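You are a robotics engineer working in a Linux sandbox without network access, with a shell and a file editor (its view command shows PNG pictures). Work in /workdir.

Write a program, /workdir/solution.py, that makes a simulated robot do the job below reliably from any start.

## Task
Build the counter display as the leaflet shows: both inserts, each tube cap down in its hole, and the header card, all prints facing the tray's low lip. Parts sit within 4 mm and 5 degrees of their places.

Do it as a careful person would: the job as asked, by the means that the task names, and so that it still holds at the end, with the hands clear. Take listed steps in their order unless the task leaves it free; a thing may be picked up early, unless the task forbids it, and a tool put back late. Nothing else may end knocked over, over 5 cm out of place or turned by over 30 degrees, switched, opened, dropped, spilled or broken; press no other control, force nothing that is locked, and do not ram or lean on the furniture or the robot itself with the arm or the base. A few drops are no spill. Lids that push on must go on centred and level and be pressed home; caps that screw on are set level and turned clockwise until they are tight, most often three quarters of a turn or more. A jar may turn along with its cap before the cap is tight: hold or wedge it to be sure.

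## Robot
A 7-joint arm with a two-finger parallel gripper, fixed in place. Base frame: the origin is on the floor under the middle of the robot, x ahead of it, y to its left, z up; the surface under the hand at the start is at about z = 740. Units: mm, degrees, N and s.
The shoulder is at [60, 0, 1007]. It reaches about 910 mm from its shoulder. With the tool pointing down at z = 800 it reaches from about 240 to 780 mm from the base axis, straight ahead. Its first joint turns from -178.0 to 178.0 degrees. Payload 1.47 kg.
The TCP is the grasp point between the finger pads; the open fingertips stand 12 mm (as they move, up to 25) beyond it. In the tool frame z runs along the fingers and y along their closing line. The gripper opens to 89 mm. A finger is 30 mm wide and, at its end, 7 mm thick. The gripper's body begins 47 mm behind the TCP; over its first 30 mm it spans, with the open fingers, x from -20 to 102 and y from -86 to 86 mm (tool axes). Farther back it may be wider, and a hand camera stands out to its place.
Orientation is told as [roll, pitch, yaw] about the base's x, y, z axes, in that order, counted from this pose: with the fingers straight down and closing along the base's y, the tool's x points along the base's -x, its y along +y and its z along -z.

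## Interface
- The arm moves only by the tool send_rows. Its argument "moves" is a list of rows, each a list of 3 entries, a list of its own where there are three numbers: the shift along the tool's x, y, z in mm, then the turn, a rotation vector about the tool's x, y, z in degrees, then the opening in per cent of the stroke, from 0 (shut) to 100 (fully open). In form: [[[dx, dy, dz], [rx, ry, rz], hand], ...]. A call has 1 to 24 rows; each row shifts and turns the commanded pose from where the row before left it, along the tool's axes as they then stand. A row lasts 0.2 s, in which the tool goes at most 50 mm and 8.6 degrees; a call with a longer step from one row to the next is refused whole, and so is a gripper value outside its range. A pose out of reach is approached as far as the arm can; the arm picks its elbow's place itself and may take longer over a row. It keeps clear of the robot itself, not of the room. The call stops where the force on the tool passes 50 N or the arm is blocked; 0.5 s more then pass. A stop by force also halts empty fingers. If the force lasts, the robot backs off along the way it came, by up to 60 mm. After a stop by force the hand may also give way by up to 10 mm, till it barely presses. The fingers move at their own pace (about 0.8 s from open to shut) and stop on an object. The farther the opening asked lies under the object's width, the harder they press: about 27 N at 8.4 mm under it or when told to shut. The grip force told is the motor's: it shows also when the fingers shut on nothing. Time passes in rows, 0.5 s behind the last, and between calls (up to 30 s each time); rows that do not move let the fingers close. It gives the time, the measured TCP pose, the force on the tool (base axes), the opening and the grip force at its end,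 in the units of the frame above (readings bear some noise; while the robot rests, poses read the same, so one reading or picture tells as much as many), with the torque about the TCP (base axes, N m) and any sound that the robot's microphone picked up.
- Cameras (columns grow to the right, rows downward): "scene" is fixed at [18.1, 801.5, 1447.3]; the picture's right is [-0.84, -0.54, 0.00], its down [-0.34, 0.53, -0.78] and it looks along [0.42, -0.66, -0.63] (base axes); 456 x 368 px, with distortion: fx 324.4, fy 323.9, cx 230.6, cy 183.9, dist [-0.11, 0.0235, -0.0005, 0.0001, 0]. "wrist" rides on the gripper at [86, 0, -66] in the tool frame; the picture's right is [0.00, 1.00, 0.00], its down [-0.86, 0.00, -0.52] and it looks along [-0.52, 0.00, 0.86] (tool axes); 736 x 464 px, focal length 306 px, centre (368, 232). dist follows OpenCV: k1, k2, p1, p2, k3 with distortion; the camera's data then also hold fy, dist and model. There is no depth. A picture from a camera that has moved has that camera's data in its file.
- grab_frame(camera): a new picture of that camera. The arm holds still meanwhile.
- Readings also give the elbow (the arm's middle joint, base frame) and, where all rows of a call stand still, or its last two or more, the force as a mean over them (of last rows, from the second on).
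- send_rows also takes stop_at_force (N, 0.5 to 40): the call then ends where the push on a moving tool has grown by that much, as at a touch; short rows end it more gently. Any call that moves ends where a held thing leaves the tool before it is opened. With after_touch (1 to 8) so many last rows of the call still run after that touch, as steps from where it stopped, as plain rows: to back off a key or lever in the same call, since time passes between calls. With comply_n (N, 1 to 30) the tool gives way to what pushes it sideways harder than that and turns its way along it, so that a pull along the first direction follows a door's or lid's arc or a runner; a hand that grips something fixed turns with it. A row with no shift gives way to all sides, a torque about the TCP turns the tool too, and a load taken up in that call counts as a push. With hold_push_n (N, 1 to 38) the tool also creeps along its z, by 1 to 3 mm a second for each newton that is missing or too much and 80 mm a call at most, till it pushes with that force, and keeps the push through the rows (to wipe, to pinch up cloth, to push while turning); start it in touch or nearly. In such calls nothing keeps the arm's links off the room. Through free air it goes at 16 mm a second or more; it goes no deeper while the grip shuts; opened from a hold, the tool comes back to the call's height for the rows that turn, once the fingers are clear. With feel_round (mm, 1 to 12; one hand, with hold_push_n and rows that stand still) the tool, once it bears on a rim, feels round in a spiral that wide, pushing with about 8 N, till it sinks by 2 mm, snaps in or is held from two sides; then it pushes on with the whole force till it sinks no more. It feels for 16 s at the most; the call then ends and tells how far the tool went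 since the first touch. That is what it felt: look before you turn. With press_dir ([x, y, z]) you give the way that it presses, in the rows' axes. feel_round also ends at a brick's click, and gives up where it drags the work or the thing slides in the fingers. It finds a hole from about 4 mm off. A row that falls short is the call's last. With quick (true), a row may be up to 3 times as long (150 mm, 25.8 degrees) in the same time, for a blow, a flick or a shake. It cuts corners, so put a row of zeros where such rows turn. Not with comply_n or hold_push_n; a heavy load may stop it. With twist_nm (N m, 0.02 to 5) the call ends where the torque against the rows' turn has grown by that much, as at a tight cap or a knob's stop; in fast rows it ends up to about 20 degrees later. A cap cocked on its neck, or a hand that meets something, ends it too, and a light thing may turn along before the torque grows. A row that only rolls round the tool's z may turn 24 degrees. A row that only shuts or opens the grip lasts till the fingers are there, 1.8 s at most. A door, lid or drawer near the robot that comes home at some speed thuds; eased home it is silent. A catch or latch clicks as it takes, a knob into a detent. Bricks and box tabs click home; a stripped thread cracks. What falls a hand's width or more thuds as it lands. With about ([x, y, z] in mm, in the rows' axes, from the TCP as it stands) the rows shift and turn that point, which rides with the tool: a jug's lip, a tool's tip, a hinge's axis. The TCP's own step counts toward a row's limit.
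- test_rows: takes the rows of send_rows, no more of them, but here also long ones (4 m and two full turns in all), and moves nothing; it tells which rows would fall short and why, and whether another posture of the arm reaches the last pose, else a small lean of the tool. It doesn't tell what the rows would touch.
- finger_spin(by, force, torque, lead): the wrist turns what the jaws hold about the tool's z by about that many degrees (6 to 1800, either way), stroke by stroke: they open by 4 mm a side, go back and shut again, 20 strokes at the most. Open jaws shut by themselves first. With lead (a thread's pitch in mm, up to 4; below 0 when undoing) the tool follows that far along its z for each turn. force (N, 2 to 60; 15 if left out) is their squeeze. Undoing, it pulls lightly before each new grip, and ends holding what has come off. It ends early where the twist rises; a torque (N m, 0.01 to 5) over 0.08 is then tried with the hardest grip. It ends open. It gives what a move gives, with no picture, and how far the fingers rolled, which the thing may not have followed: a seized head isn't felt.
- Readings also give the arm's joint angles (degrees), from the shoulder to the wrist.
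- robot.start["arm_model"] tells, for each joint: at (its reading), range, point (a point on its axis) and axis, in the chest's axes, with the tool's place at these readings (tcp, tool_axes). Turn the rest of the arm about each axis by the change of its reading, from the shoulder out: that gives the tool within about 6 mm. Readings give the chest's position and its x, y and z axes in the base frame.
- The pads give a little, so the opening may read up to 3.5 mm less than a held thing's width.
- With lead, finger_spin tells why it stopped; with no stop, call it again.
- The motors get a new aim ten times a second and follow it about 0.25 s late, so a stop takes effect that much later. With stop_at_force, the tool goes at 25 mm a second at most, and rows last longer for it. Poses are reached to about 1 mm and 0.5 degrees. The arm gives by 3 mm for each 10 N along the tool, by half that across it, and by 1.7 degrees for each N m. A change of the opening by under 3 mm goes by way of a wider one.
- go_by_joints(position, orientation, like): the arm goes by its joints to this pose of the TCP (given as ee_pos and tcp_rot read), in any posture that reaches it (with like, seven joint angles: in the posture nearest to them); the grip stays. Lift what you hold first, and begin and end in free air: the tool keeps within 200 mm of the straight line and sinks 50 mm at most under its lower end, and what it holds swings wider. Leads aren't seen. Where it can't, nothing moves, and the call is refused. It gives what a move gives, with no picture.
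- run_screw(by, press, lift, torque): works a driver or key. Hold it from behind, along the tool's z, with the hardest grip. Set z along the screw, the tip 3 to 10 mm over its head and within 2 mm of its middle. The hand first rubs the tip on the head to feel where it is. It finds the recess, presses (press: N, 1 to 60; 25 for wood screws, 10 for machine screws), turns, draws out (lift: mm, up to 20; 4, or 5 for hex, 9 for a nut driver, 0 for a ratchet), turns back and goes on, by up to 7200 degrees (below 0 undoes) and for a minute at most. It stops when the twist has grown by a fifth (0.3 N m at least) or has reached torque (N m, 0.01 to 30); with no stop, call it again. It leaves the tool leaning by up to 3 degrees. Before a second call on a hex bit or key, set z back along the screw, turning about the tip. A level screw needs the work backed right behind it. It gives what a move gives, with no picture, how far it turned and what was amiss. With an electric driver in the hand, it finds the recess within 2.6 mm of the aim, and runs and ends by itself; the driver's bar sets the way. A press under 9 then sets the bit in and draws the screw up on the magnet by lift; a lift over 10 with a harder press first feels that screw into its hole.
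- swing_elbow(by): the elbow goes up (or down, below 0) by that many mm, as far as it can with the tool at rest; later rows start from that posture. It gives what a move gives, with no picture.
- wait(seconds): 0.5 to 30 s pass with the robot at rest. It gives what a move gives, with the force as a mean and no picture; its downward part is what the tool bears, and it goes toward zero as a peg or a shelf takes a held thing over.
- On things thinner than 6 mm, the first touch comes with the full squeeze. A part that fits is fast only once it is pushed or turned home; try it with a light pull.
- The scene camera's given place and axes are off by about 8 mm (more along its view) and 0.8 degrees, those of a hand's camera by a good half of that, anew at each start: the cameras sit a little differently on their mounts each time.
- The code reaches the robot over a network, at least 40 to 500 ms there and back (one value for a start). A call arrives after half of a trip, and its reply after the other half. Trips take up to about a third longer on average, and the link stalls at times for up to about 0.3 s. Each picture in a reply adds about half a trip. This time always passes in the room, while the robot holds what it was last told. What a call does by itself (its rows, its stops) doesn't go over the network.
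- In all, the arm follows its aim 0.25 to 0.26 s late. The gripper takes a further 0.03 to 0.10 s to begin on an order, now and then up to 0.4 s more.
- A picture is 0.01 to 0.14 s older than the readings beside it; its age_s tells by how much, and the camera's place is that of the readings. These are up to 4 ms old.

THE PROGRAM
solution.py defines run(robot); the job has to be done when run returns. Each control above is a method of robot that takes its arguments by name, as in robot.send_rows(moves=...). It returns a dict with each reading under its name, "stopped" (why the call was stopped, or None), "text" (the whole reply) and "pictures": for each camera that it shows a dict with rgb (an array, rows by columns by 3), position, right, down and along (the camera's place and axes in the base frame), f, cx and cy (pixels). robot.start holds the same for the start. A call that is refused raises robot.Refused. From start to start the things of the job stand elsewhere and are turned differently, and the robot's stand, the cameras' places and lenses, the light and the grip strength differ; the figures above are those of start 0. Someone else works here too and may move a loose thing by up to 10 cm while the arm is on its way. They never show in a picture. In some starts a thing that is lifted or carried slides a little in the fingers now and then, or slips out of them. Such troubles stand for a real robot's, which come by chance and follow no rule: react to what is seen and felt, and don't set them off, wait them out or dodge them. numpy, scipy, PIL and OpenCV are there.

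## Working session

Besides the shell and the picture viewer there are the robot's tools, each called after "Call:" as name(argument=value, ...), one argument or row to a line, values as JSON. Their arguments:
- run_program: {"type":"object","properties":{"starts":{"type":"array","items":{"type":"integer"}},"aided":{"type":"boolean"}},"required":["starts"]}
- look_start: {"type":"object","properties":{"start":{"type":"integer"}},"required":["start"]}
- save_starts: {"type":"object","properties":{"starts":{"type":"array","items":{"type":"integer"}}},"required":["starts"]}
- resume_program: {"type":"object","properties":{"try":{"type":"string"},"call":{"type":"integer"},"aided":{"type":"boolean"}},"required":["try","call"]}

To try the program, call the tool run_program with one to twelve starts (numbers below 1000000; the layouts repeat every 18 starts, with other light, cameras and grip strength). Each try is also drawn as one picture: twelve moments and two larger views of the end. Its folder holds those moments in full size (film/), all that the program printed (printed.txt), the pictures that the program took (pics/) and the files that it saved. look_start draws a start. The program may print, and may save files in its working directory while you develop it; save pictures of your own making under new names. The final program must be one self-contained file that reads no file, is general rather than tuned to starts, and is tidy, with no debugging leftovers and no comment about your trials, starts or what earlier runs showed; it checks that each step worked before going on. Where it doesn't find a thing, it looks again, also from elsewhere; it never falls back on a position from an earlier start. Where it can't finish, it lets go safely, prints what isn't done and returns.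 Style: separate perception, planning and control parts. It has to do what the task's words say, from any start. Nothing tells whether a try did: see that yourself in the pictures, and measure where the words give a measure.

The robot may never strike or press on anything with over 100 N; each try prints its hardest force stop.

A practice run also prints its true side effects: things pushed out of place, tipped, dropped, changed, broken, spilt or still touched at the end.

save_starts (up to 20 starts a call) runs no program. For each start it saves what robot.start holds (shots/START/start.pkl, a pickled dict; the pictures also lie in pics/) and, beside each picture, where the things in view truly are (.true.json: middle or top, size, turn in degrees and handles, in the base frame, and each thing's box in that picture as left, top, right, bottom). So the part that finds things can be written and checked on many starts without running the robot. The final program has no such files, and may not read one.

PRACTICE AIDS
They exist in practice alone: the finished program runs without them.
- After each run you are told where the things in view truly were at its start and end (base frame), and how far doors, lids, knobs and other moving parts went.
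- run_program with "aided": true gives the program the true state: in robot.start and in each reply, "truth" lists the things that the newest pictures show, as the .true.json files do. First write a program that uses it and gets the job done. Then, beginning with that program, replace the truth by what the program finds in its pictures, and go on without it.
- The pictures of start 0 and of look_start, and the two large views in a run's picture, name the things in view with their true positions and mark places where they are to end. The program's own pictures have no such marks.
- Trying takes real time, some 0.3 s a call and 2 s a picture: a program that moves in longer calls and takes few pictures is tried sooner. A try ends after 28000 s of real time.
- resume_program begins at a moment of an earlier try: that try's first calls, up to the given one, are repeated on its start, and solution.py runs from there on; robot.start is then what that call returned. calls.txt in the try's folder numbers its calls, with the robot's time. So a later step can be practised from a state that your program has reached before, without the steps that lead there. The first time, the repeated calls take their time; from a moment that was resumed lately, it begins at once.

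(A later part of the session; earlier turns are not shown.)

View /workdir/view/scene0.png

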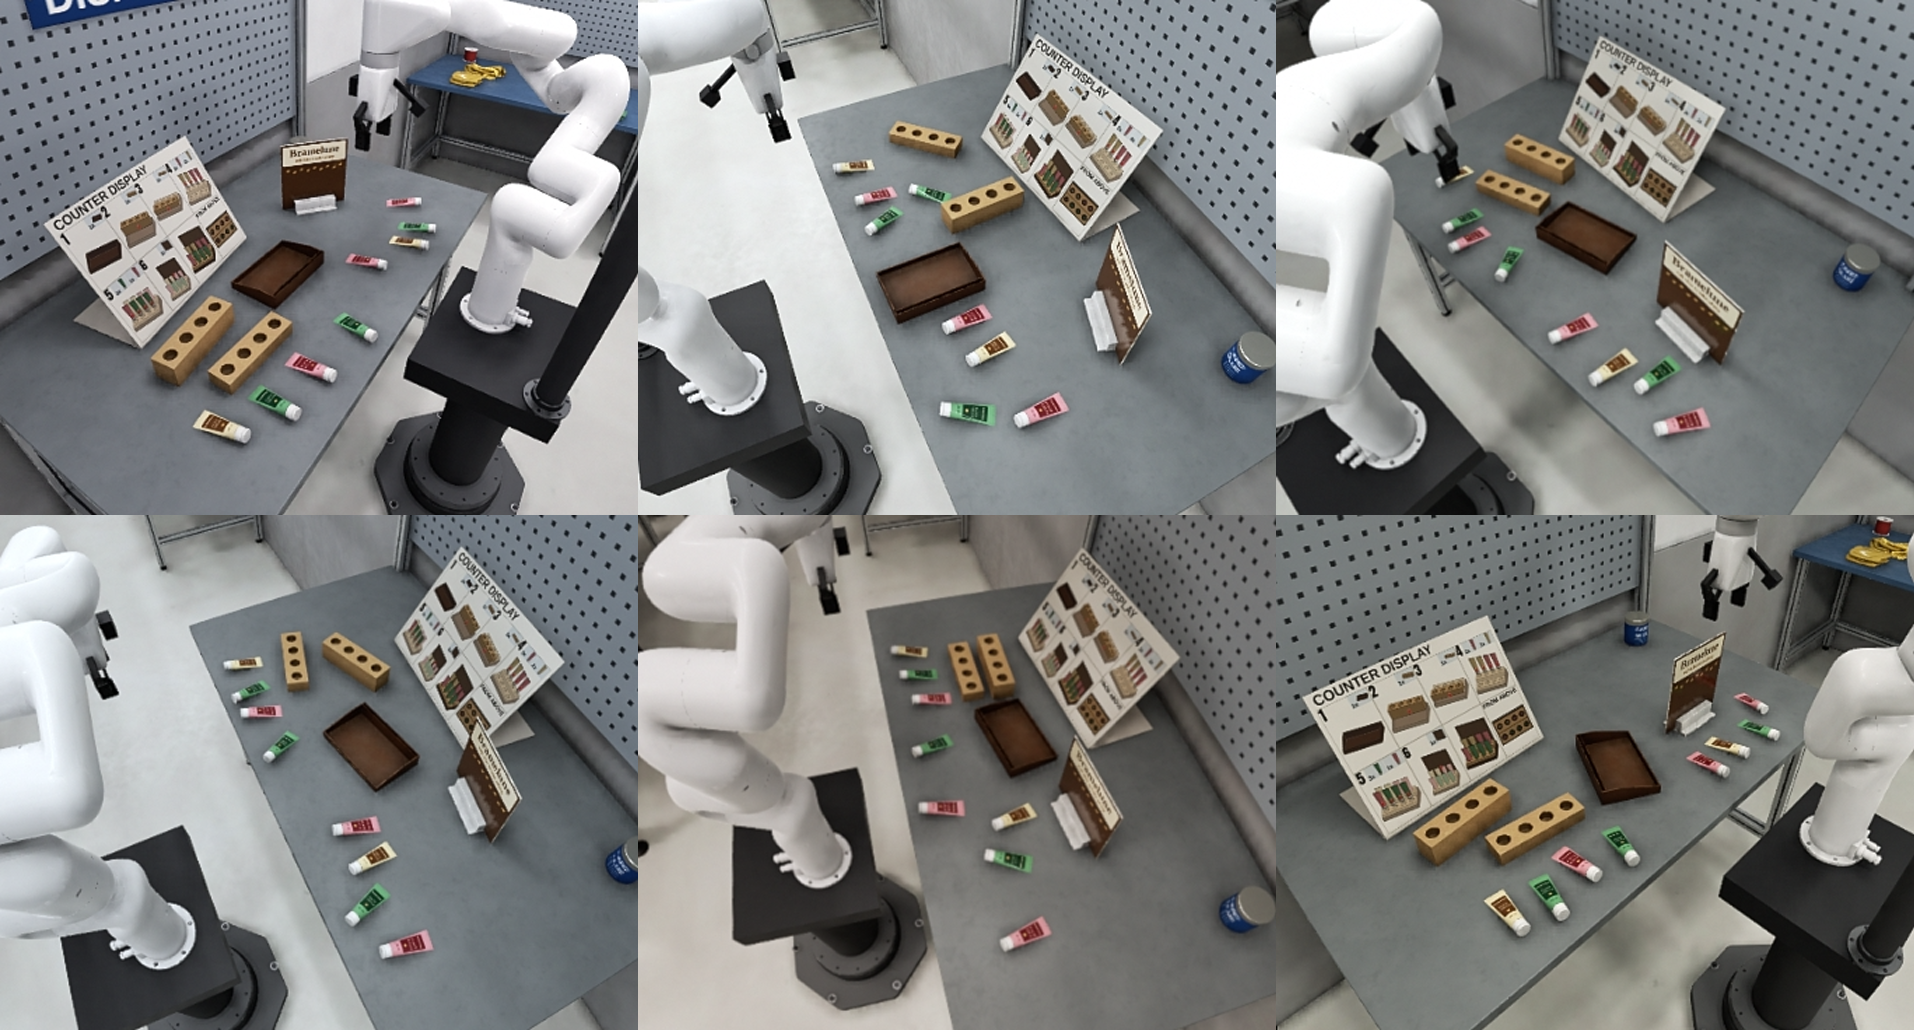

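View /workdir/view/wrist0.png

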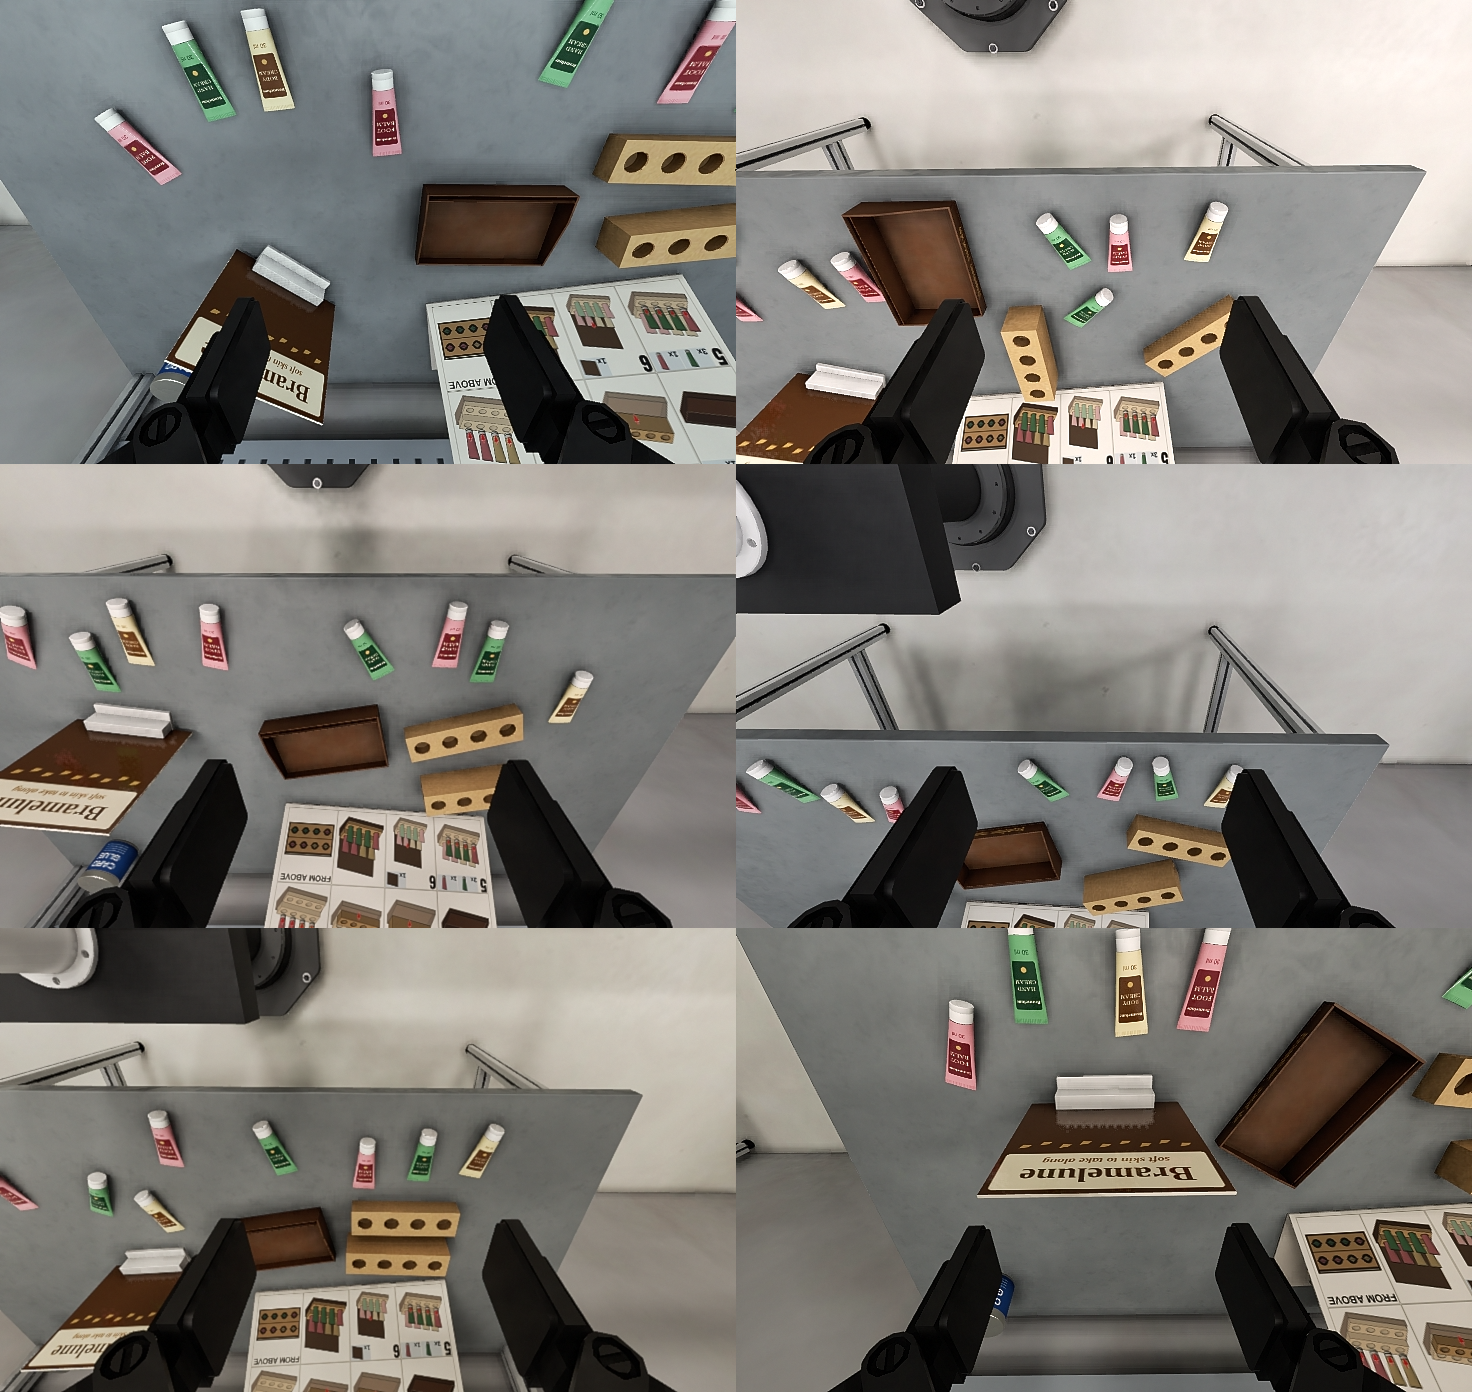

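View /workdir/view/wrist2.png

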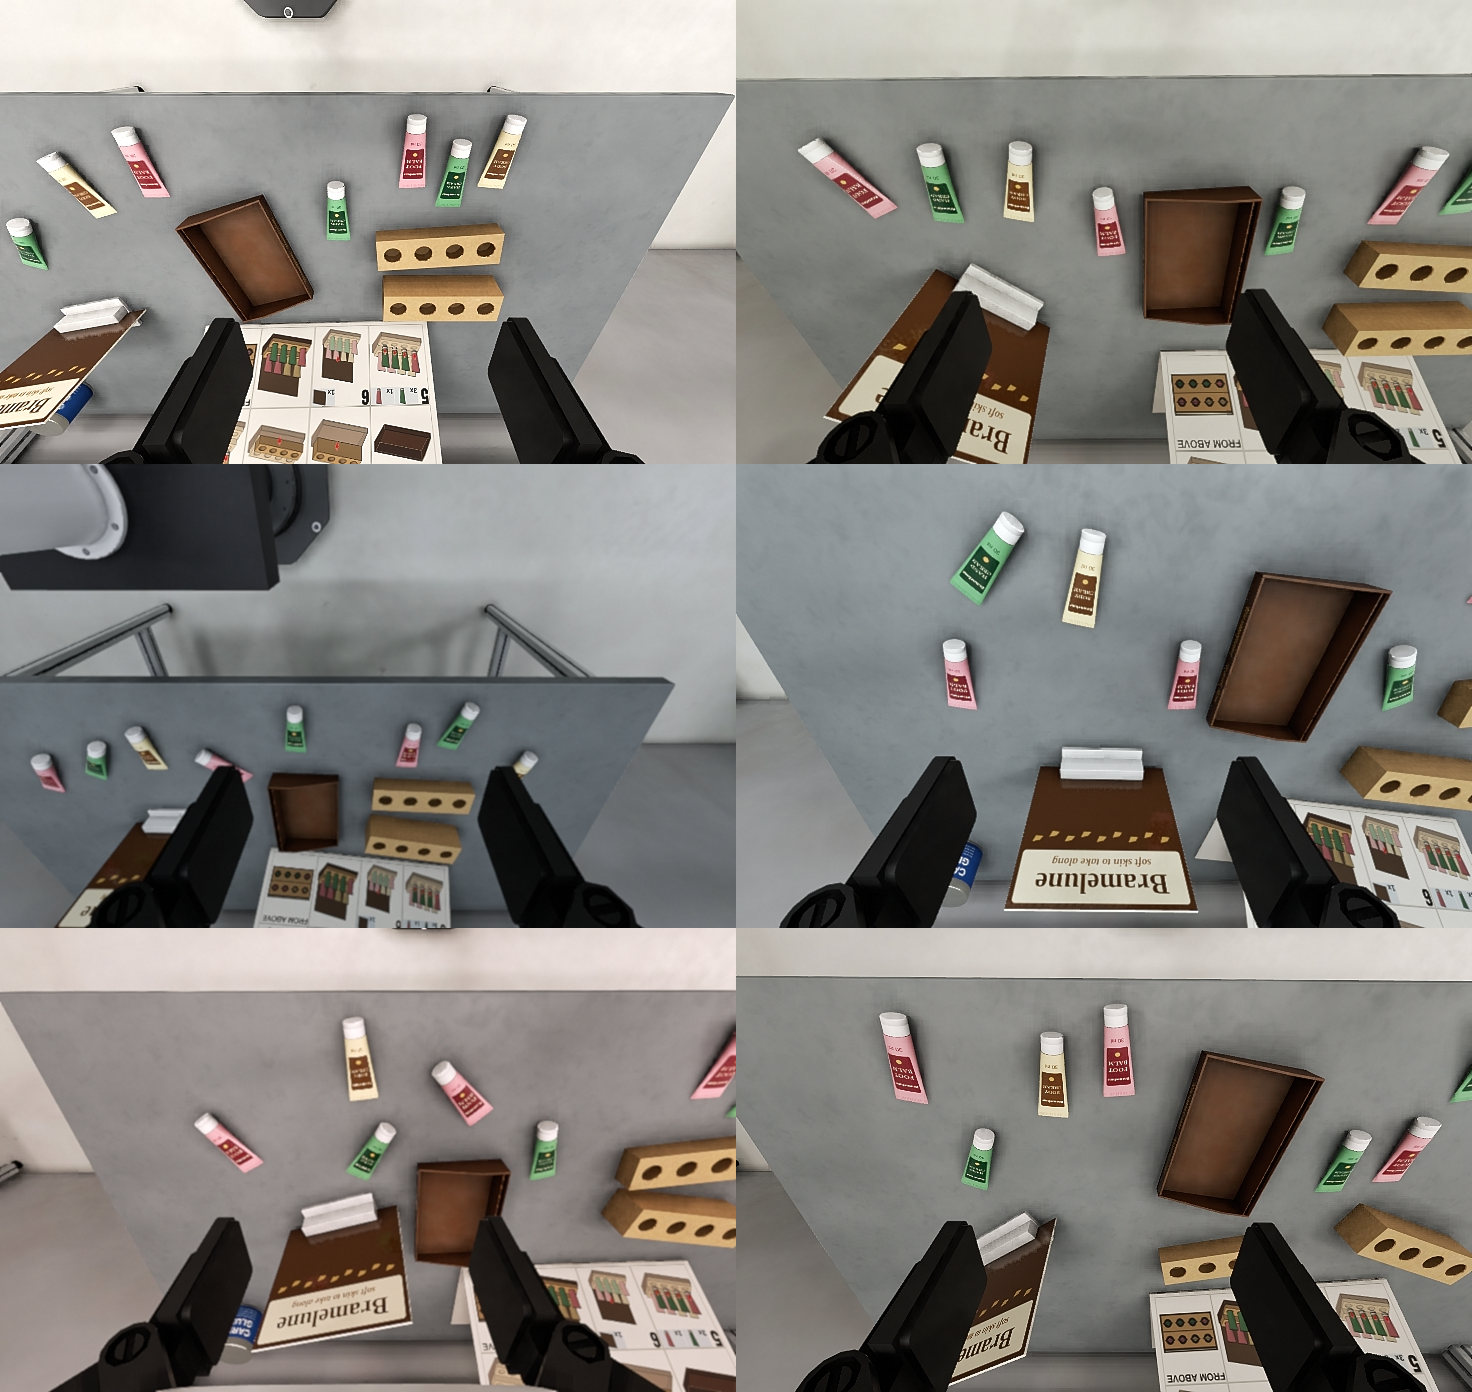

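```bash
cd /workdir; cat > dev/base.py <<'E'
import numpy as np, cv2, pickle, json
from scipy.spatial.transform import Rotation as Rot
R0=np.diag([-1.,1.,-1.])
def rpy2R(r): return Rot.from_euler('xyz',r,degrees=True).as_matrix()@R0
def R2rpy(R): return Rot.from_matrix(R@R0.T).as_euler('xyz',degrees=True)
class Arm:
    def __init__(s,robot):
        s.r=robot; s.last=robot.start; s.hand=100.; s.n=0
    @property
    def p(s): return np.array(s.last['ee_pos'],float)
    @property
    def R(s): return rpy2R(s.last['tcp_rot'])
    def rows(s,p0,Ra,p1,Rb,step=45,turn=8,hand=None):
        hand=s.hand if hand is None else hand
        rv=Rot.from_matrix(Ra.T@Rb).as_rotvec(degrees=True)
        n=int(max(1,np.ceil(np.linalg.norm(p1-p0)/step),np.ceil(np.linalg.norm(rv)/turn)))
        out=[];R=Ra
        for i in range(n):
            out.append([(R.T@(p1-p0)/n).tolist(),(rv/n).tolist(),hand])
            R=R@Rot.from_rotvec(rv/n,degrees=True).as_matrix()
        return out
    def move(s,p,R=None,step=45,turn=8,**kw):
        R=s.R if R is None else R; p=np.array(p,float)
        rows=s.rows(s.p,s.R,p,R,step,turn)
        for i in range(0,len(rows),24):
            s.last=s.r.send_rows(moves=rows[i:i+24],**kw)
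            if s.last['stopped']: break
        print('move',np.round(p,1),np.round(R2rpy(R),1),'->',s.last['ee_pos'],s.last['tcp_rot'],s.last['stopped'],'F',s.last['wrist_force'],'w',s.last['width'],'q',s.last['joint angles'])
        return s.last
    def grip(s,mm):
        s.hand=float(np.clip(mm/89*100,0,100))
        s.last=s.r.send_rows(moves=[[[0,0,0],[0,0,0],s.hand]])
        print('grip',mm,s.last['width'],s.last['grip_force'],s.last['ee_pos'],s.last['wrist_force'])
    def snap(s,name,cam='wrist'):
        r=s.r.grab_frame(camera=cam)
        pickle.dump({'pic':r['pictures'][cam],'truth':r.get('truth'),'ee':s.last['ee_pos'],'rot':s.last['tcp_rot'],'width':s.last['width']},open(name+'.pkl','wb'))
        return r
def things(r):
    t=r['truth']
    return t['things'] if isinstance(t,dict) else t
E
cat dev/base.py > solution.py; cat >> solution.py <<'E'
def run(robot):
    a=Arm(robot)
    print(robot.start.keys()); print(robot.start['truth'])
    T=things(robot.start)
    g=lambda n:[t for t in T if n in t['name']][0]
    tr=np.array(g('tray')['centre'])
    r=a.move([tr[0]-60,tr[1]+150,1000],rpy2R([0,-10,0]))
    print(r['text']); print(r.keys(), list(r['pictures']))
    r=a.snap('a'); print(r['text'], r.keys())
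    a.move([tr[0]+60,tr[1]+200,930],rpy2R([0,-20,0])); a.snap('b')
    a.move([tr[0]+110,tr[1]+130,880],rpy2R([0,-20,0])); a.snap('c')
    a.move([tr[0]+110,tr[1]+280,880],rpy2R([0,-20,0])); a.snap('d')
    a.move([tr[0]+140,tr[1]+280,970],rpy2R([0,-20,0])); a.snap('e')
    a.move([tr[0]+140,tr[1]+130,970],rpy2R([0,-20,0])); a.snap('f')
    a.move([tr[0],tr[1],900],rpy2R([0,20,0])); a.snap('g')
    a.move([tr[0]-20,tr[1],830],rpy2R([0,0,0])); a.snap('h')
    a.move([tr[0]-20,tr[1],840],rpy2R([0,0,80])); a.snap('i')
    c=np.array(g('tall')['centre'])
    a.move([c[0]-40,c[1]-20,860],rpy2R([0,0,0])); a.snap('j')
    c=np.array(g('foot')['centre'])
    a.move([c[0]+10,c[1],800],rpy2R([0,0,0])); a.snap('k')
    a.move([c[0]+10,c[1],800],rpy2R([0,0,80])); a.snap('l')
    a.move([c[0]+10,c[1],900],rpy2R([0,0,0]))
    c=np.array(g('header')['centre'])
    a.move([c[0]-130,c[1]+100,900],rpy2R([0,0,-40])); a.snap('m')
    a.move([c[0]-130,c[1]+100,1020],rpy2R([0,0,-40]))
    a.move([c[0],c[1],1020],rpy2R([0,0,50])); a.snap('n')
E
```

```text
(no output)
```

Call:
run_program(
  starts=[0],
  aided=true,
)

```text
start 0: the program ran to its end; ended at 38 s after 30 calls; force stops 0; side effects: none; picture: runs/003_start0/film.png
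truly, at the start (base frame, mm): display tray middle [526.0, 145.0, 759.0], turned 89.0 degrees; tall display insert middle [532.0, 418.0, 767.0], turned 97.0 degrees; low display insert middle [425.0, 373.0, 756.0], turned -92.0 degrees; header card middle [622.0, -160.0, 848.0], turned -130.0 degrees; body cream travel tube middle [368.0, 531.0, 748.0], turned -82.0 degrees; body cream travel tube middle [312.0, -141.0, 748.0], turned -85.0 degrees; foot balm travel tube middle [309.0, 340.0, 748.0], turned -90.0 degrees; foot balm travel tube middle [406.0, -322.0, 748.0], turned -64.0 degrees; foot balm travel tube middle [370.0, -8.0, 748.0], turned -85.0 degrees; hand cream travel tube middle [321.0, 442.0, 748.0], turned -92.0 degrees; hand cream travel tube middle [323.0, -220.0, 748.0], turned -78.0 degrees; hand cream travel tube middle [288.0, 200.0, 748.0], turned -103.0 degrees; slotted block middle [624.0, -162.0, 757.0], turned -130.0 degrees
truly, at the end (base frame, mm): display tray middle [526.0, 145.0, 759.0], turned 89.0 degrees; tall display insert middle [532.0, 418.0, 767.0], turned 97.0 degrees; low display insert middle [425.0, 373.0, 756.0], turned -92.0 degrees; header card middle [622.0, -160.0, 848.0], turned -130.0 degrees; body cream travel tube middle [368.0, 531.0, 748.0], turned -82.0 degrees; body cream travel tube middle [312.0, -141.0, 748.0], turned -85.0 degrees; foot balm travel tube middle [309.0, 340.0, 748.0], turned -90.0 degrees; foot balm travel tube middle [406.0, -322.0, 748.0], turned -64.0 degrees; foot balm travel tube middle [370.0, -8.0, 748.0], turned -85.0 degrees; hand cream travel tube middle [321.0, 442.0, 748.0], turned -92.0 degrees; hand cream travel tube middle [323.0, -220.0, 748.0], turned -78.0 degrees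; hand cream travel tube middle [288.0, 200.0, 748.0], turned -103.0 degrees; slotted block middle [624.0, -162.0, 757.0], turned -130.0 degrees; card glue tin middle [815.0, -380.0, 782.0], turned -104.0 degrees
ictures']) []
taken dict_keys(['stopped', 'text', 'taken', 'truth', 'pictures'])
move [586. 345. 930.] [  0. -20.   0.] -> [586.3, 344.6, 927.5] [0.3, -20.0, -0.4] None F [0.0, -0.7, 0.7] w 88.6 q [81.5, 32.8, -53.8, 100.6, 21.2, 43.1, -156.8]
move [636. 275. 880.] [  0. -20.   0.] -> [635.6, 276.1, 880.9] [-0.2, -20.3, 0.2] None F [-0.4, 0.0, 0.7] w 88.6 q [65.5, 34.0, -43.3, 102.5, 21.5, 35.1, -165.0]
move [636. 425. 880.] [  0. -20.   0.] -> [636.8, 423.4, 880.2] [0.1, -19.9, -0.2] None F [0.4, 0.6, -0.6] w 88.6 q [65.6, 49.9, -40.0, 74.6, 22.1, 48.8, -151.0]
move [666. 425. 970.] [  0. -20.   0.] -> [666.2, 427.9, 972.0] [0.3, -20.0, -0.1] None F [-0.5, -1.3, 0.5] w 88.6 q [56.7, 51.9, -37.9, 52.7, 19.5, 65.4, -150.1]
move [666. 275. 970.] [  0. -20.   0.] -> [667.4, 275.2, 971.8] [-0.3, -19.8, 0.2] None F [0.8, -0.7, -0.1] w 88.6 q [61.4, 33.1, -45.0, 87.4, 18.6, 50.4, -164.7]
move [526. 145. 900.] [ 0. 20.  0.] -> [525.7, 142.5, 897.2] [0.1, 19.6, 0.2] None F [-0.6, 0.4, -0.4] w 88.6 q [40.1, 25.1, -30.4, 97.3, 16.0, 81.0, -175.5]
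move [506. 145. 830.] [0. 0. 0.] -> [504.6, 144.7, 832.0] [0.0, 0.1, -0.1] None F [-0.2, -1.1, 0.8] w 88.6 q [48.2, 12.8, -30.6, 127.5, 9.8, 42.0, -169.1]
move [506. 145. 840.] [ 0.  0. 80.] -> [505.6, 147.0, 837.1] [0.0, 0.4, 62.9] None F [-0.2, 0.2, -0.6] w 88.6 q [-51.3, 97.2, 105.2, 119.9, -88.7, 107.1, -175.0]
move [492. 398. 860.] [0. 0. 0.] -> [492.8, 397.4, 860.5] [0.2, -0.1, 0.0] None F [-0.5, -0.4, 0.0] w 88.6 q [-9.3, 88.7, 103.4, 90.8, -88.6, 103.2, -98.3]
move [319. 340. 800.] [0. 0. 0.] -> [317.5, 339.1, 800.6] [0.2, -0.1, -0.1] None F [-0.1, -0.8, 0.1] w 88.6 q [-25.8, 96.7, 98.8, 130.8, -89.6, 100.9, -75.4]
move [319. 340. 800.] [ 0.  0. 80.] -> [319.6, 340.4, 800.4] [0.2, 0.2, 80.2] None F [-0.2, -0.9, -0.4] w 88.6 q [-25.3, 96.1, 98.6, 129.8, -88.9, 100.6, -156.0]
move [319. 340. 900.] [0. 0. 0.] -> [318.7, 341.0, 900.5] [0.0, -0.2, 0.1] None F [0.3, -0.2, -0.5] w 88.6 q [-22.7, 86.9, 110.4, 125.1, -75.6, 104.8, -75.4]
move [492. -60. 900.] [  0.   0. -40.] -> [492.6, -65.5, 900.1] [0.0, 0.0, -39.9] None F [0.1, 0.3, 0.5] w 88.6 q [-77.4, 99.1, 116.3, 122.5, -83.4, 116.9, -95.4]
move [ 492.  -60. 1020.] [  0.   0. -40.] -> [493.0, -57.3, 1018.9] [0.0, -0.1, -40.4] None F [0.0, -0.5, 0.4] w 88.6 q [-69.8, 86.5, 127.5, 109.5, -71.9, 123.5, -93.3]
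move [ 622. -160. 1020.] [ 0.  0. 50.] -> [582.7, -130.0, 1019.0] [0.1, 0.0, 24.3] None F [0.0, 0.3, 0.2] w 88.6 q [-60.5, 85.7, 126.1, 87.0, -86.7, 126.3, -175.4]
```

```bash
cd /workdir; ls runs/003_start0 runs/003_start0/*/; head -c 4000 runs/003_start0/printed.txt | cut -c1-900; cat runs/003_start0/calls.txt | head -20 | cut -c1-200
```

```text
runs/003_start0:
a.pkl
b.pkl
c.pkl
calls.txt
d.pkl
e.pkl
f.pkl
film
film.png
g.pkl
h.pkl
i.pkl
j.pkl
k.pkl
l.pkl
m.pkl
n.pkl
pics
printed.txt
solution.py

runs/003_start0/film/:
00_0s.png
01_6s.png
02_6s.png
03_13s.png
04_19s.png
05_19s.png
06_24s.png
07_24s.png
08_30s.png
09_38s.png
10_38s.png
11_38s.png

runs/003_start0/pics/:
000_scene.json
000_scene.png
000_wrist.json
000_wrist.png
002_wrist.json
002_wrist.png
004_wrist.json
004_wrist.png
007_wrist.json
007_wrist.png
009_wrist.json
009_wrist.png
011_wrist.json
011_wrist.png
013_wrist.json
013_wrist.png
016_wrist.json
016_wrist.png
018_wrist.json
018_wrist.png
021_wrist.json
021_wrist.png
023_wrist.json
023_wrist.png
025_wrist.json
025_wrist.png
028_wrist.json
028_wrist.png
032_wrist.json
032_wrist.png
036_wrist.json
036_wrist.png
dict_keys(['stopped', 'text', 'time_s', 'ee_pos', 'tcp_rot', 'wrist_force', 'torque', 'width', 'grip_force', 'joint angles', 'elbow', 'chest position', 'chest axes', 'truth', 'pictures', 'arm_model'])
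[{'name': 'display tray', 'centre': [526.0, 145.0, 759.0], 'size': [198.0, 127.0, 38.0], 'yaw': 89.0, 'tilt': 0, 'foot_top_z': [740.0, 778.0]}, {'name': 'tall display insert', 'centre': [532.0, 418.0, 767.0], 'size': [189.0, 55.0, 54.0], 'yaw': 97.0, 'tilt': 0, 'foot_top_z': [740.0, 794.0]}, {'name': 'low display insert', 'centre': [425.0, 373.0, 756.0], 'size': [189.0, 55.0, 32.0], 'yaw': -92.0, 'tilt': 0, 'foot_top_z': [740.0, 772.0]}, {'name': 'header card', 'centre': [622.0, -160.0, 848.0], 'size': [189.0, 3.0, 200.0], 'yaw': -130.0, 'tilt': 2, 'foot_top_z': [748.0, 948.0]}, {'name': 'body cream travel tube', 'centre': [368.0, 531.0, 748.0], 'size': [38.0, 25.0, 100.0], 'yaw': -82.0, 'tilt': 98, 'foot_top_z': [729.0, 767.0]}, {'name': 'body cream travel tube', 'centre': [312.0, -141.0, 748.0], 'size': [38.0, 25.0, 100.0], 'yaw': -85.0, 'tilt': 98, 'foot_top_z': [729.0, 767.0]}, {'nam
move [ 466.  295. 1000.] [  0. -10.   0.] -> [466.1, 294.1, 1000.5] [-0.2, -9.8, 0.2] None F [0.9, -0.3, 0.7] w 88.6 q [108.0, -2.2, -68.8, 114.4, -9.6, 59.2, -136.7]
time_s: 2.3
ee_pos: [466.1, 294.1, 1000.5]
tcp_rot: [-0.2, -9.8, 0.2]
wrist_force: [0.9, -0.3, 0.7]
torque: [-0.01, 0.04, -0.03]
width: 88.6
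grip_force: 0.1
joint angles: [108.0, -2.2, -68.8, 114.4, -9.6, 59.2, -136.7]
elbow: [103.3, 22.1, 1300.1]
joints allow a turn about the tool's z of: [310.0, -70.0]
chest position: [0.1, 0.2, 1006.9]
chest axes: [[1.0, 0.0001, 0.0], [-0.0001, 1.0, -0.0001], [0.0, 0.0001, 1.0]]
dict_keys(['stopped', 'text', 'time_s', 'ee_pos', 'tcp_rot', 'wrist_force', 'torque', 'width', 'grip_force', 'joint angles', 'elbow', "joints allow a turn about the tool's z of", 'chest position', 'chest axes', 'truth', 'pictures']) []
taken dict_keys(['stopped', 'text', 'taken', 'truth', 'pictures'])
move [586. 345. 930.] [  0. -20.   0.] -> [586.3, 344.6, 927.5] [0.3, -20.0, -0.4] None F [0.0, -0.7, 0.7] w 88.6 q [81.5, 32.8, -53.8, 100.6, 21.2, 43.1, -156.8]
move [636. 275. 880.] [  0. -20.   0.] -> [635.6, 276.1, 880.9] [-0.2, -20.3, 0.2] None F [-0.4, 0.0, 0.7] w 88.6 q [65.5, 34.0, -43.3, 102.5, 21.5, 35.1, -165.0]
move [636. 425. 880.] [  0. -20.   0.] -> [636.8, 423.4, 880.2] [0.1, -19.9, -0.2] None F [0.4, 0.6, -0.6] w 88.6 q [65.6, 49.9, -40.0, 74.6, 22.1, 48.8, -151.0]
move [666. 425. 970.] [  0. -20.   0.] -> [666.2, 427.9, 972.0] [0.3, -20.0, -0.1] None F [-0.5, -1.3, 0.5] w 88.6 q [56.7, 51.9, -37.9, 52.7, 19.5, 65.4, -150.1]
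move [666. 275. 970.] [  0. -20.   0.] -> [667.4, 275.2, 971.8] [-0.3, -19.8, 0.2] None F [0.8, -0.7, -0.1] w 88.6 q [61.4, 33.1, -45.0, 87.4, 18.6, 50.4, -164.7]
move [526. 145. 900.] [ 0. 20.  0.] -> [525.7, 142.5, 897.2] [0.1, 19.6, 0.2] None F [-0.6, 0.4, -0.4] w 88.6 q [40.1, 25.1, -30.4, 
1 2.3 s send_rows
2 2.4 s grab_frame
3 4.1 s send_rows
4 4.2 s grab_frame
5 6.2 s send_rows
6 6.3 s grab_frame
7 7.8 s send_rows
8 7.9 s grab_frame
9 9.3 s send_rows
10 9.4 s grab_frame
11 11.0 s send_rows
12 11.1 s grab_frame
13 12.9 s send_rows
14 13.0 s grab_frame
15 15.2 s send_rows
16 15.3 s grab_frame
17 18.9 s send_rows
18 19.0 s grab_frame
19 22.1 s send_rows
20 22.2 s grab_frame
```

View /workdir/runs/003_start0/film.png

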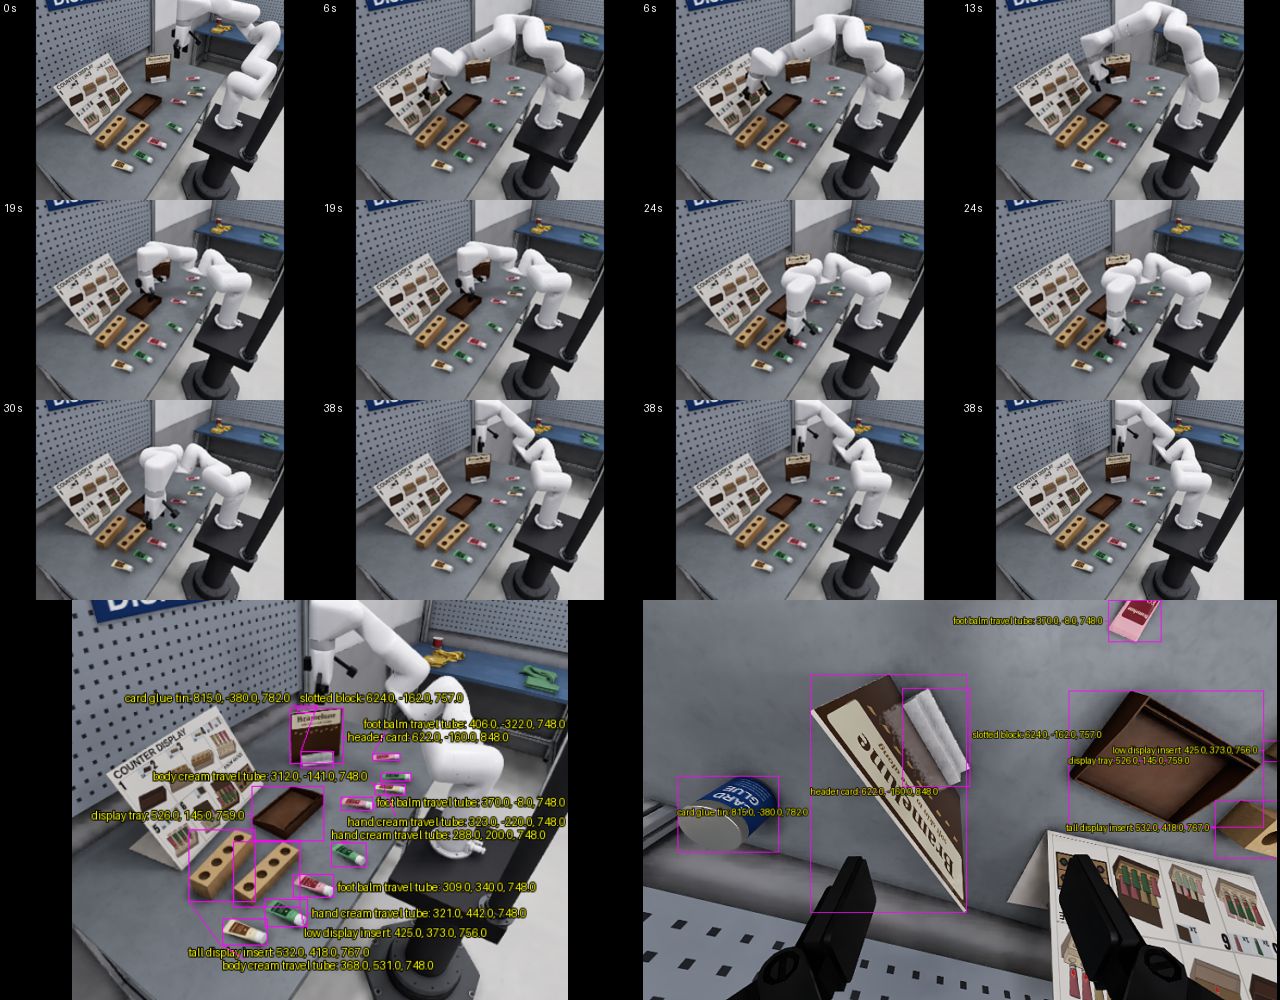

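```bash
cd /workdir; cat > dev/mont.py <<'E'
import sys,cv2,numpy as np,pickle
# usage: mont.py out cols scale rot files...
out,cols,sc,rot=sys.argv[1],int(sys.argv[2]),float(sys.argv[3]),int(sys.argv[4])
ims=[]
for f in sys.argv[5:]:
    if f.endswith('.pkl'):
        d=pickle.load(open(f,'rb')); im=np.ascontiguousarray(d['pic']['rgb'][:,:,::-1])
    else: im=cv2.imread(f)
    if rot: im=np.ascontiguousarray(im[::-1,::-1])
    im=cv2.resize(im,None,fx=sc,fy=sc,interpolation=cv2.INTER_CUBIC if sc>1 else cv2.INTER_AREA)
    cv2.putText(im,f.split('/')[-1],(4,14),0,0.5,(0,255,255),1)
    ims.append(im)
H=max(i.shape[0] for i in ims);W=max(i.shape[1] for i in ims)
ims=[cv2.copyMakeBorder(i,0,H-i.shape[0],0,W-i.shape[1],0) for i in ims]
while len(ims)%cols: ims.append(np.zeros_like(ims[0]))
cv2.imwrite(out,np.vstack([np.hstack(ims[i:i+cols]) for i in range(0,len(ims),cols)]))
E
r=runs/003_start0; python3 dev/mont.py view/a.png 2 1.3 1 $r/{c,d,f,e}.pkl;  python3 dev/mont.py view/b.png 2 1 1 $r/{g,h,i,j,k,l,m,b}.pkl
```

```text
(no output)
```

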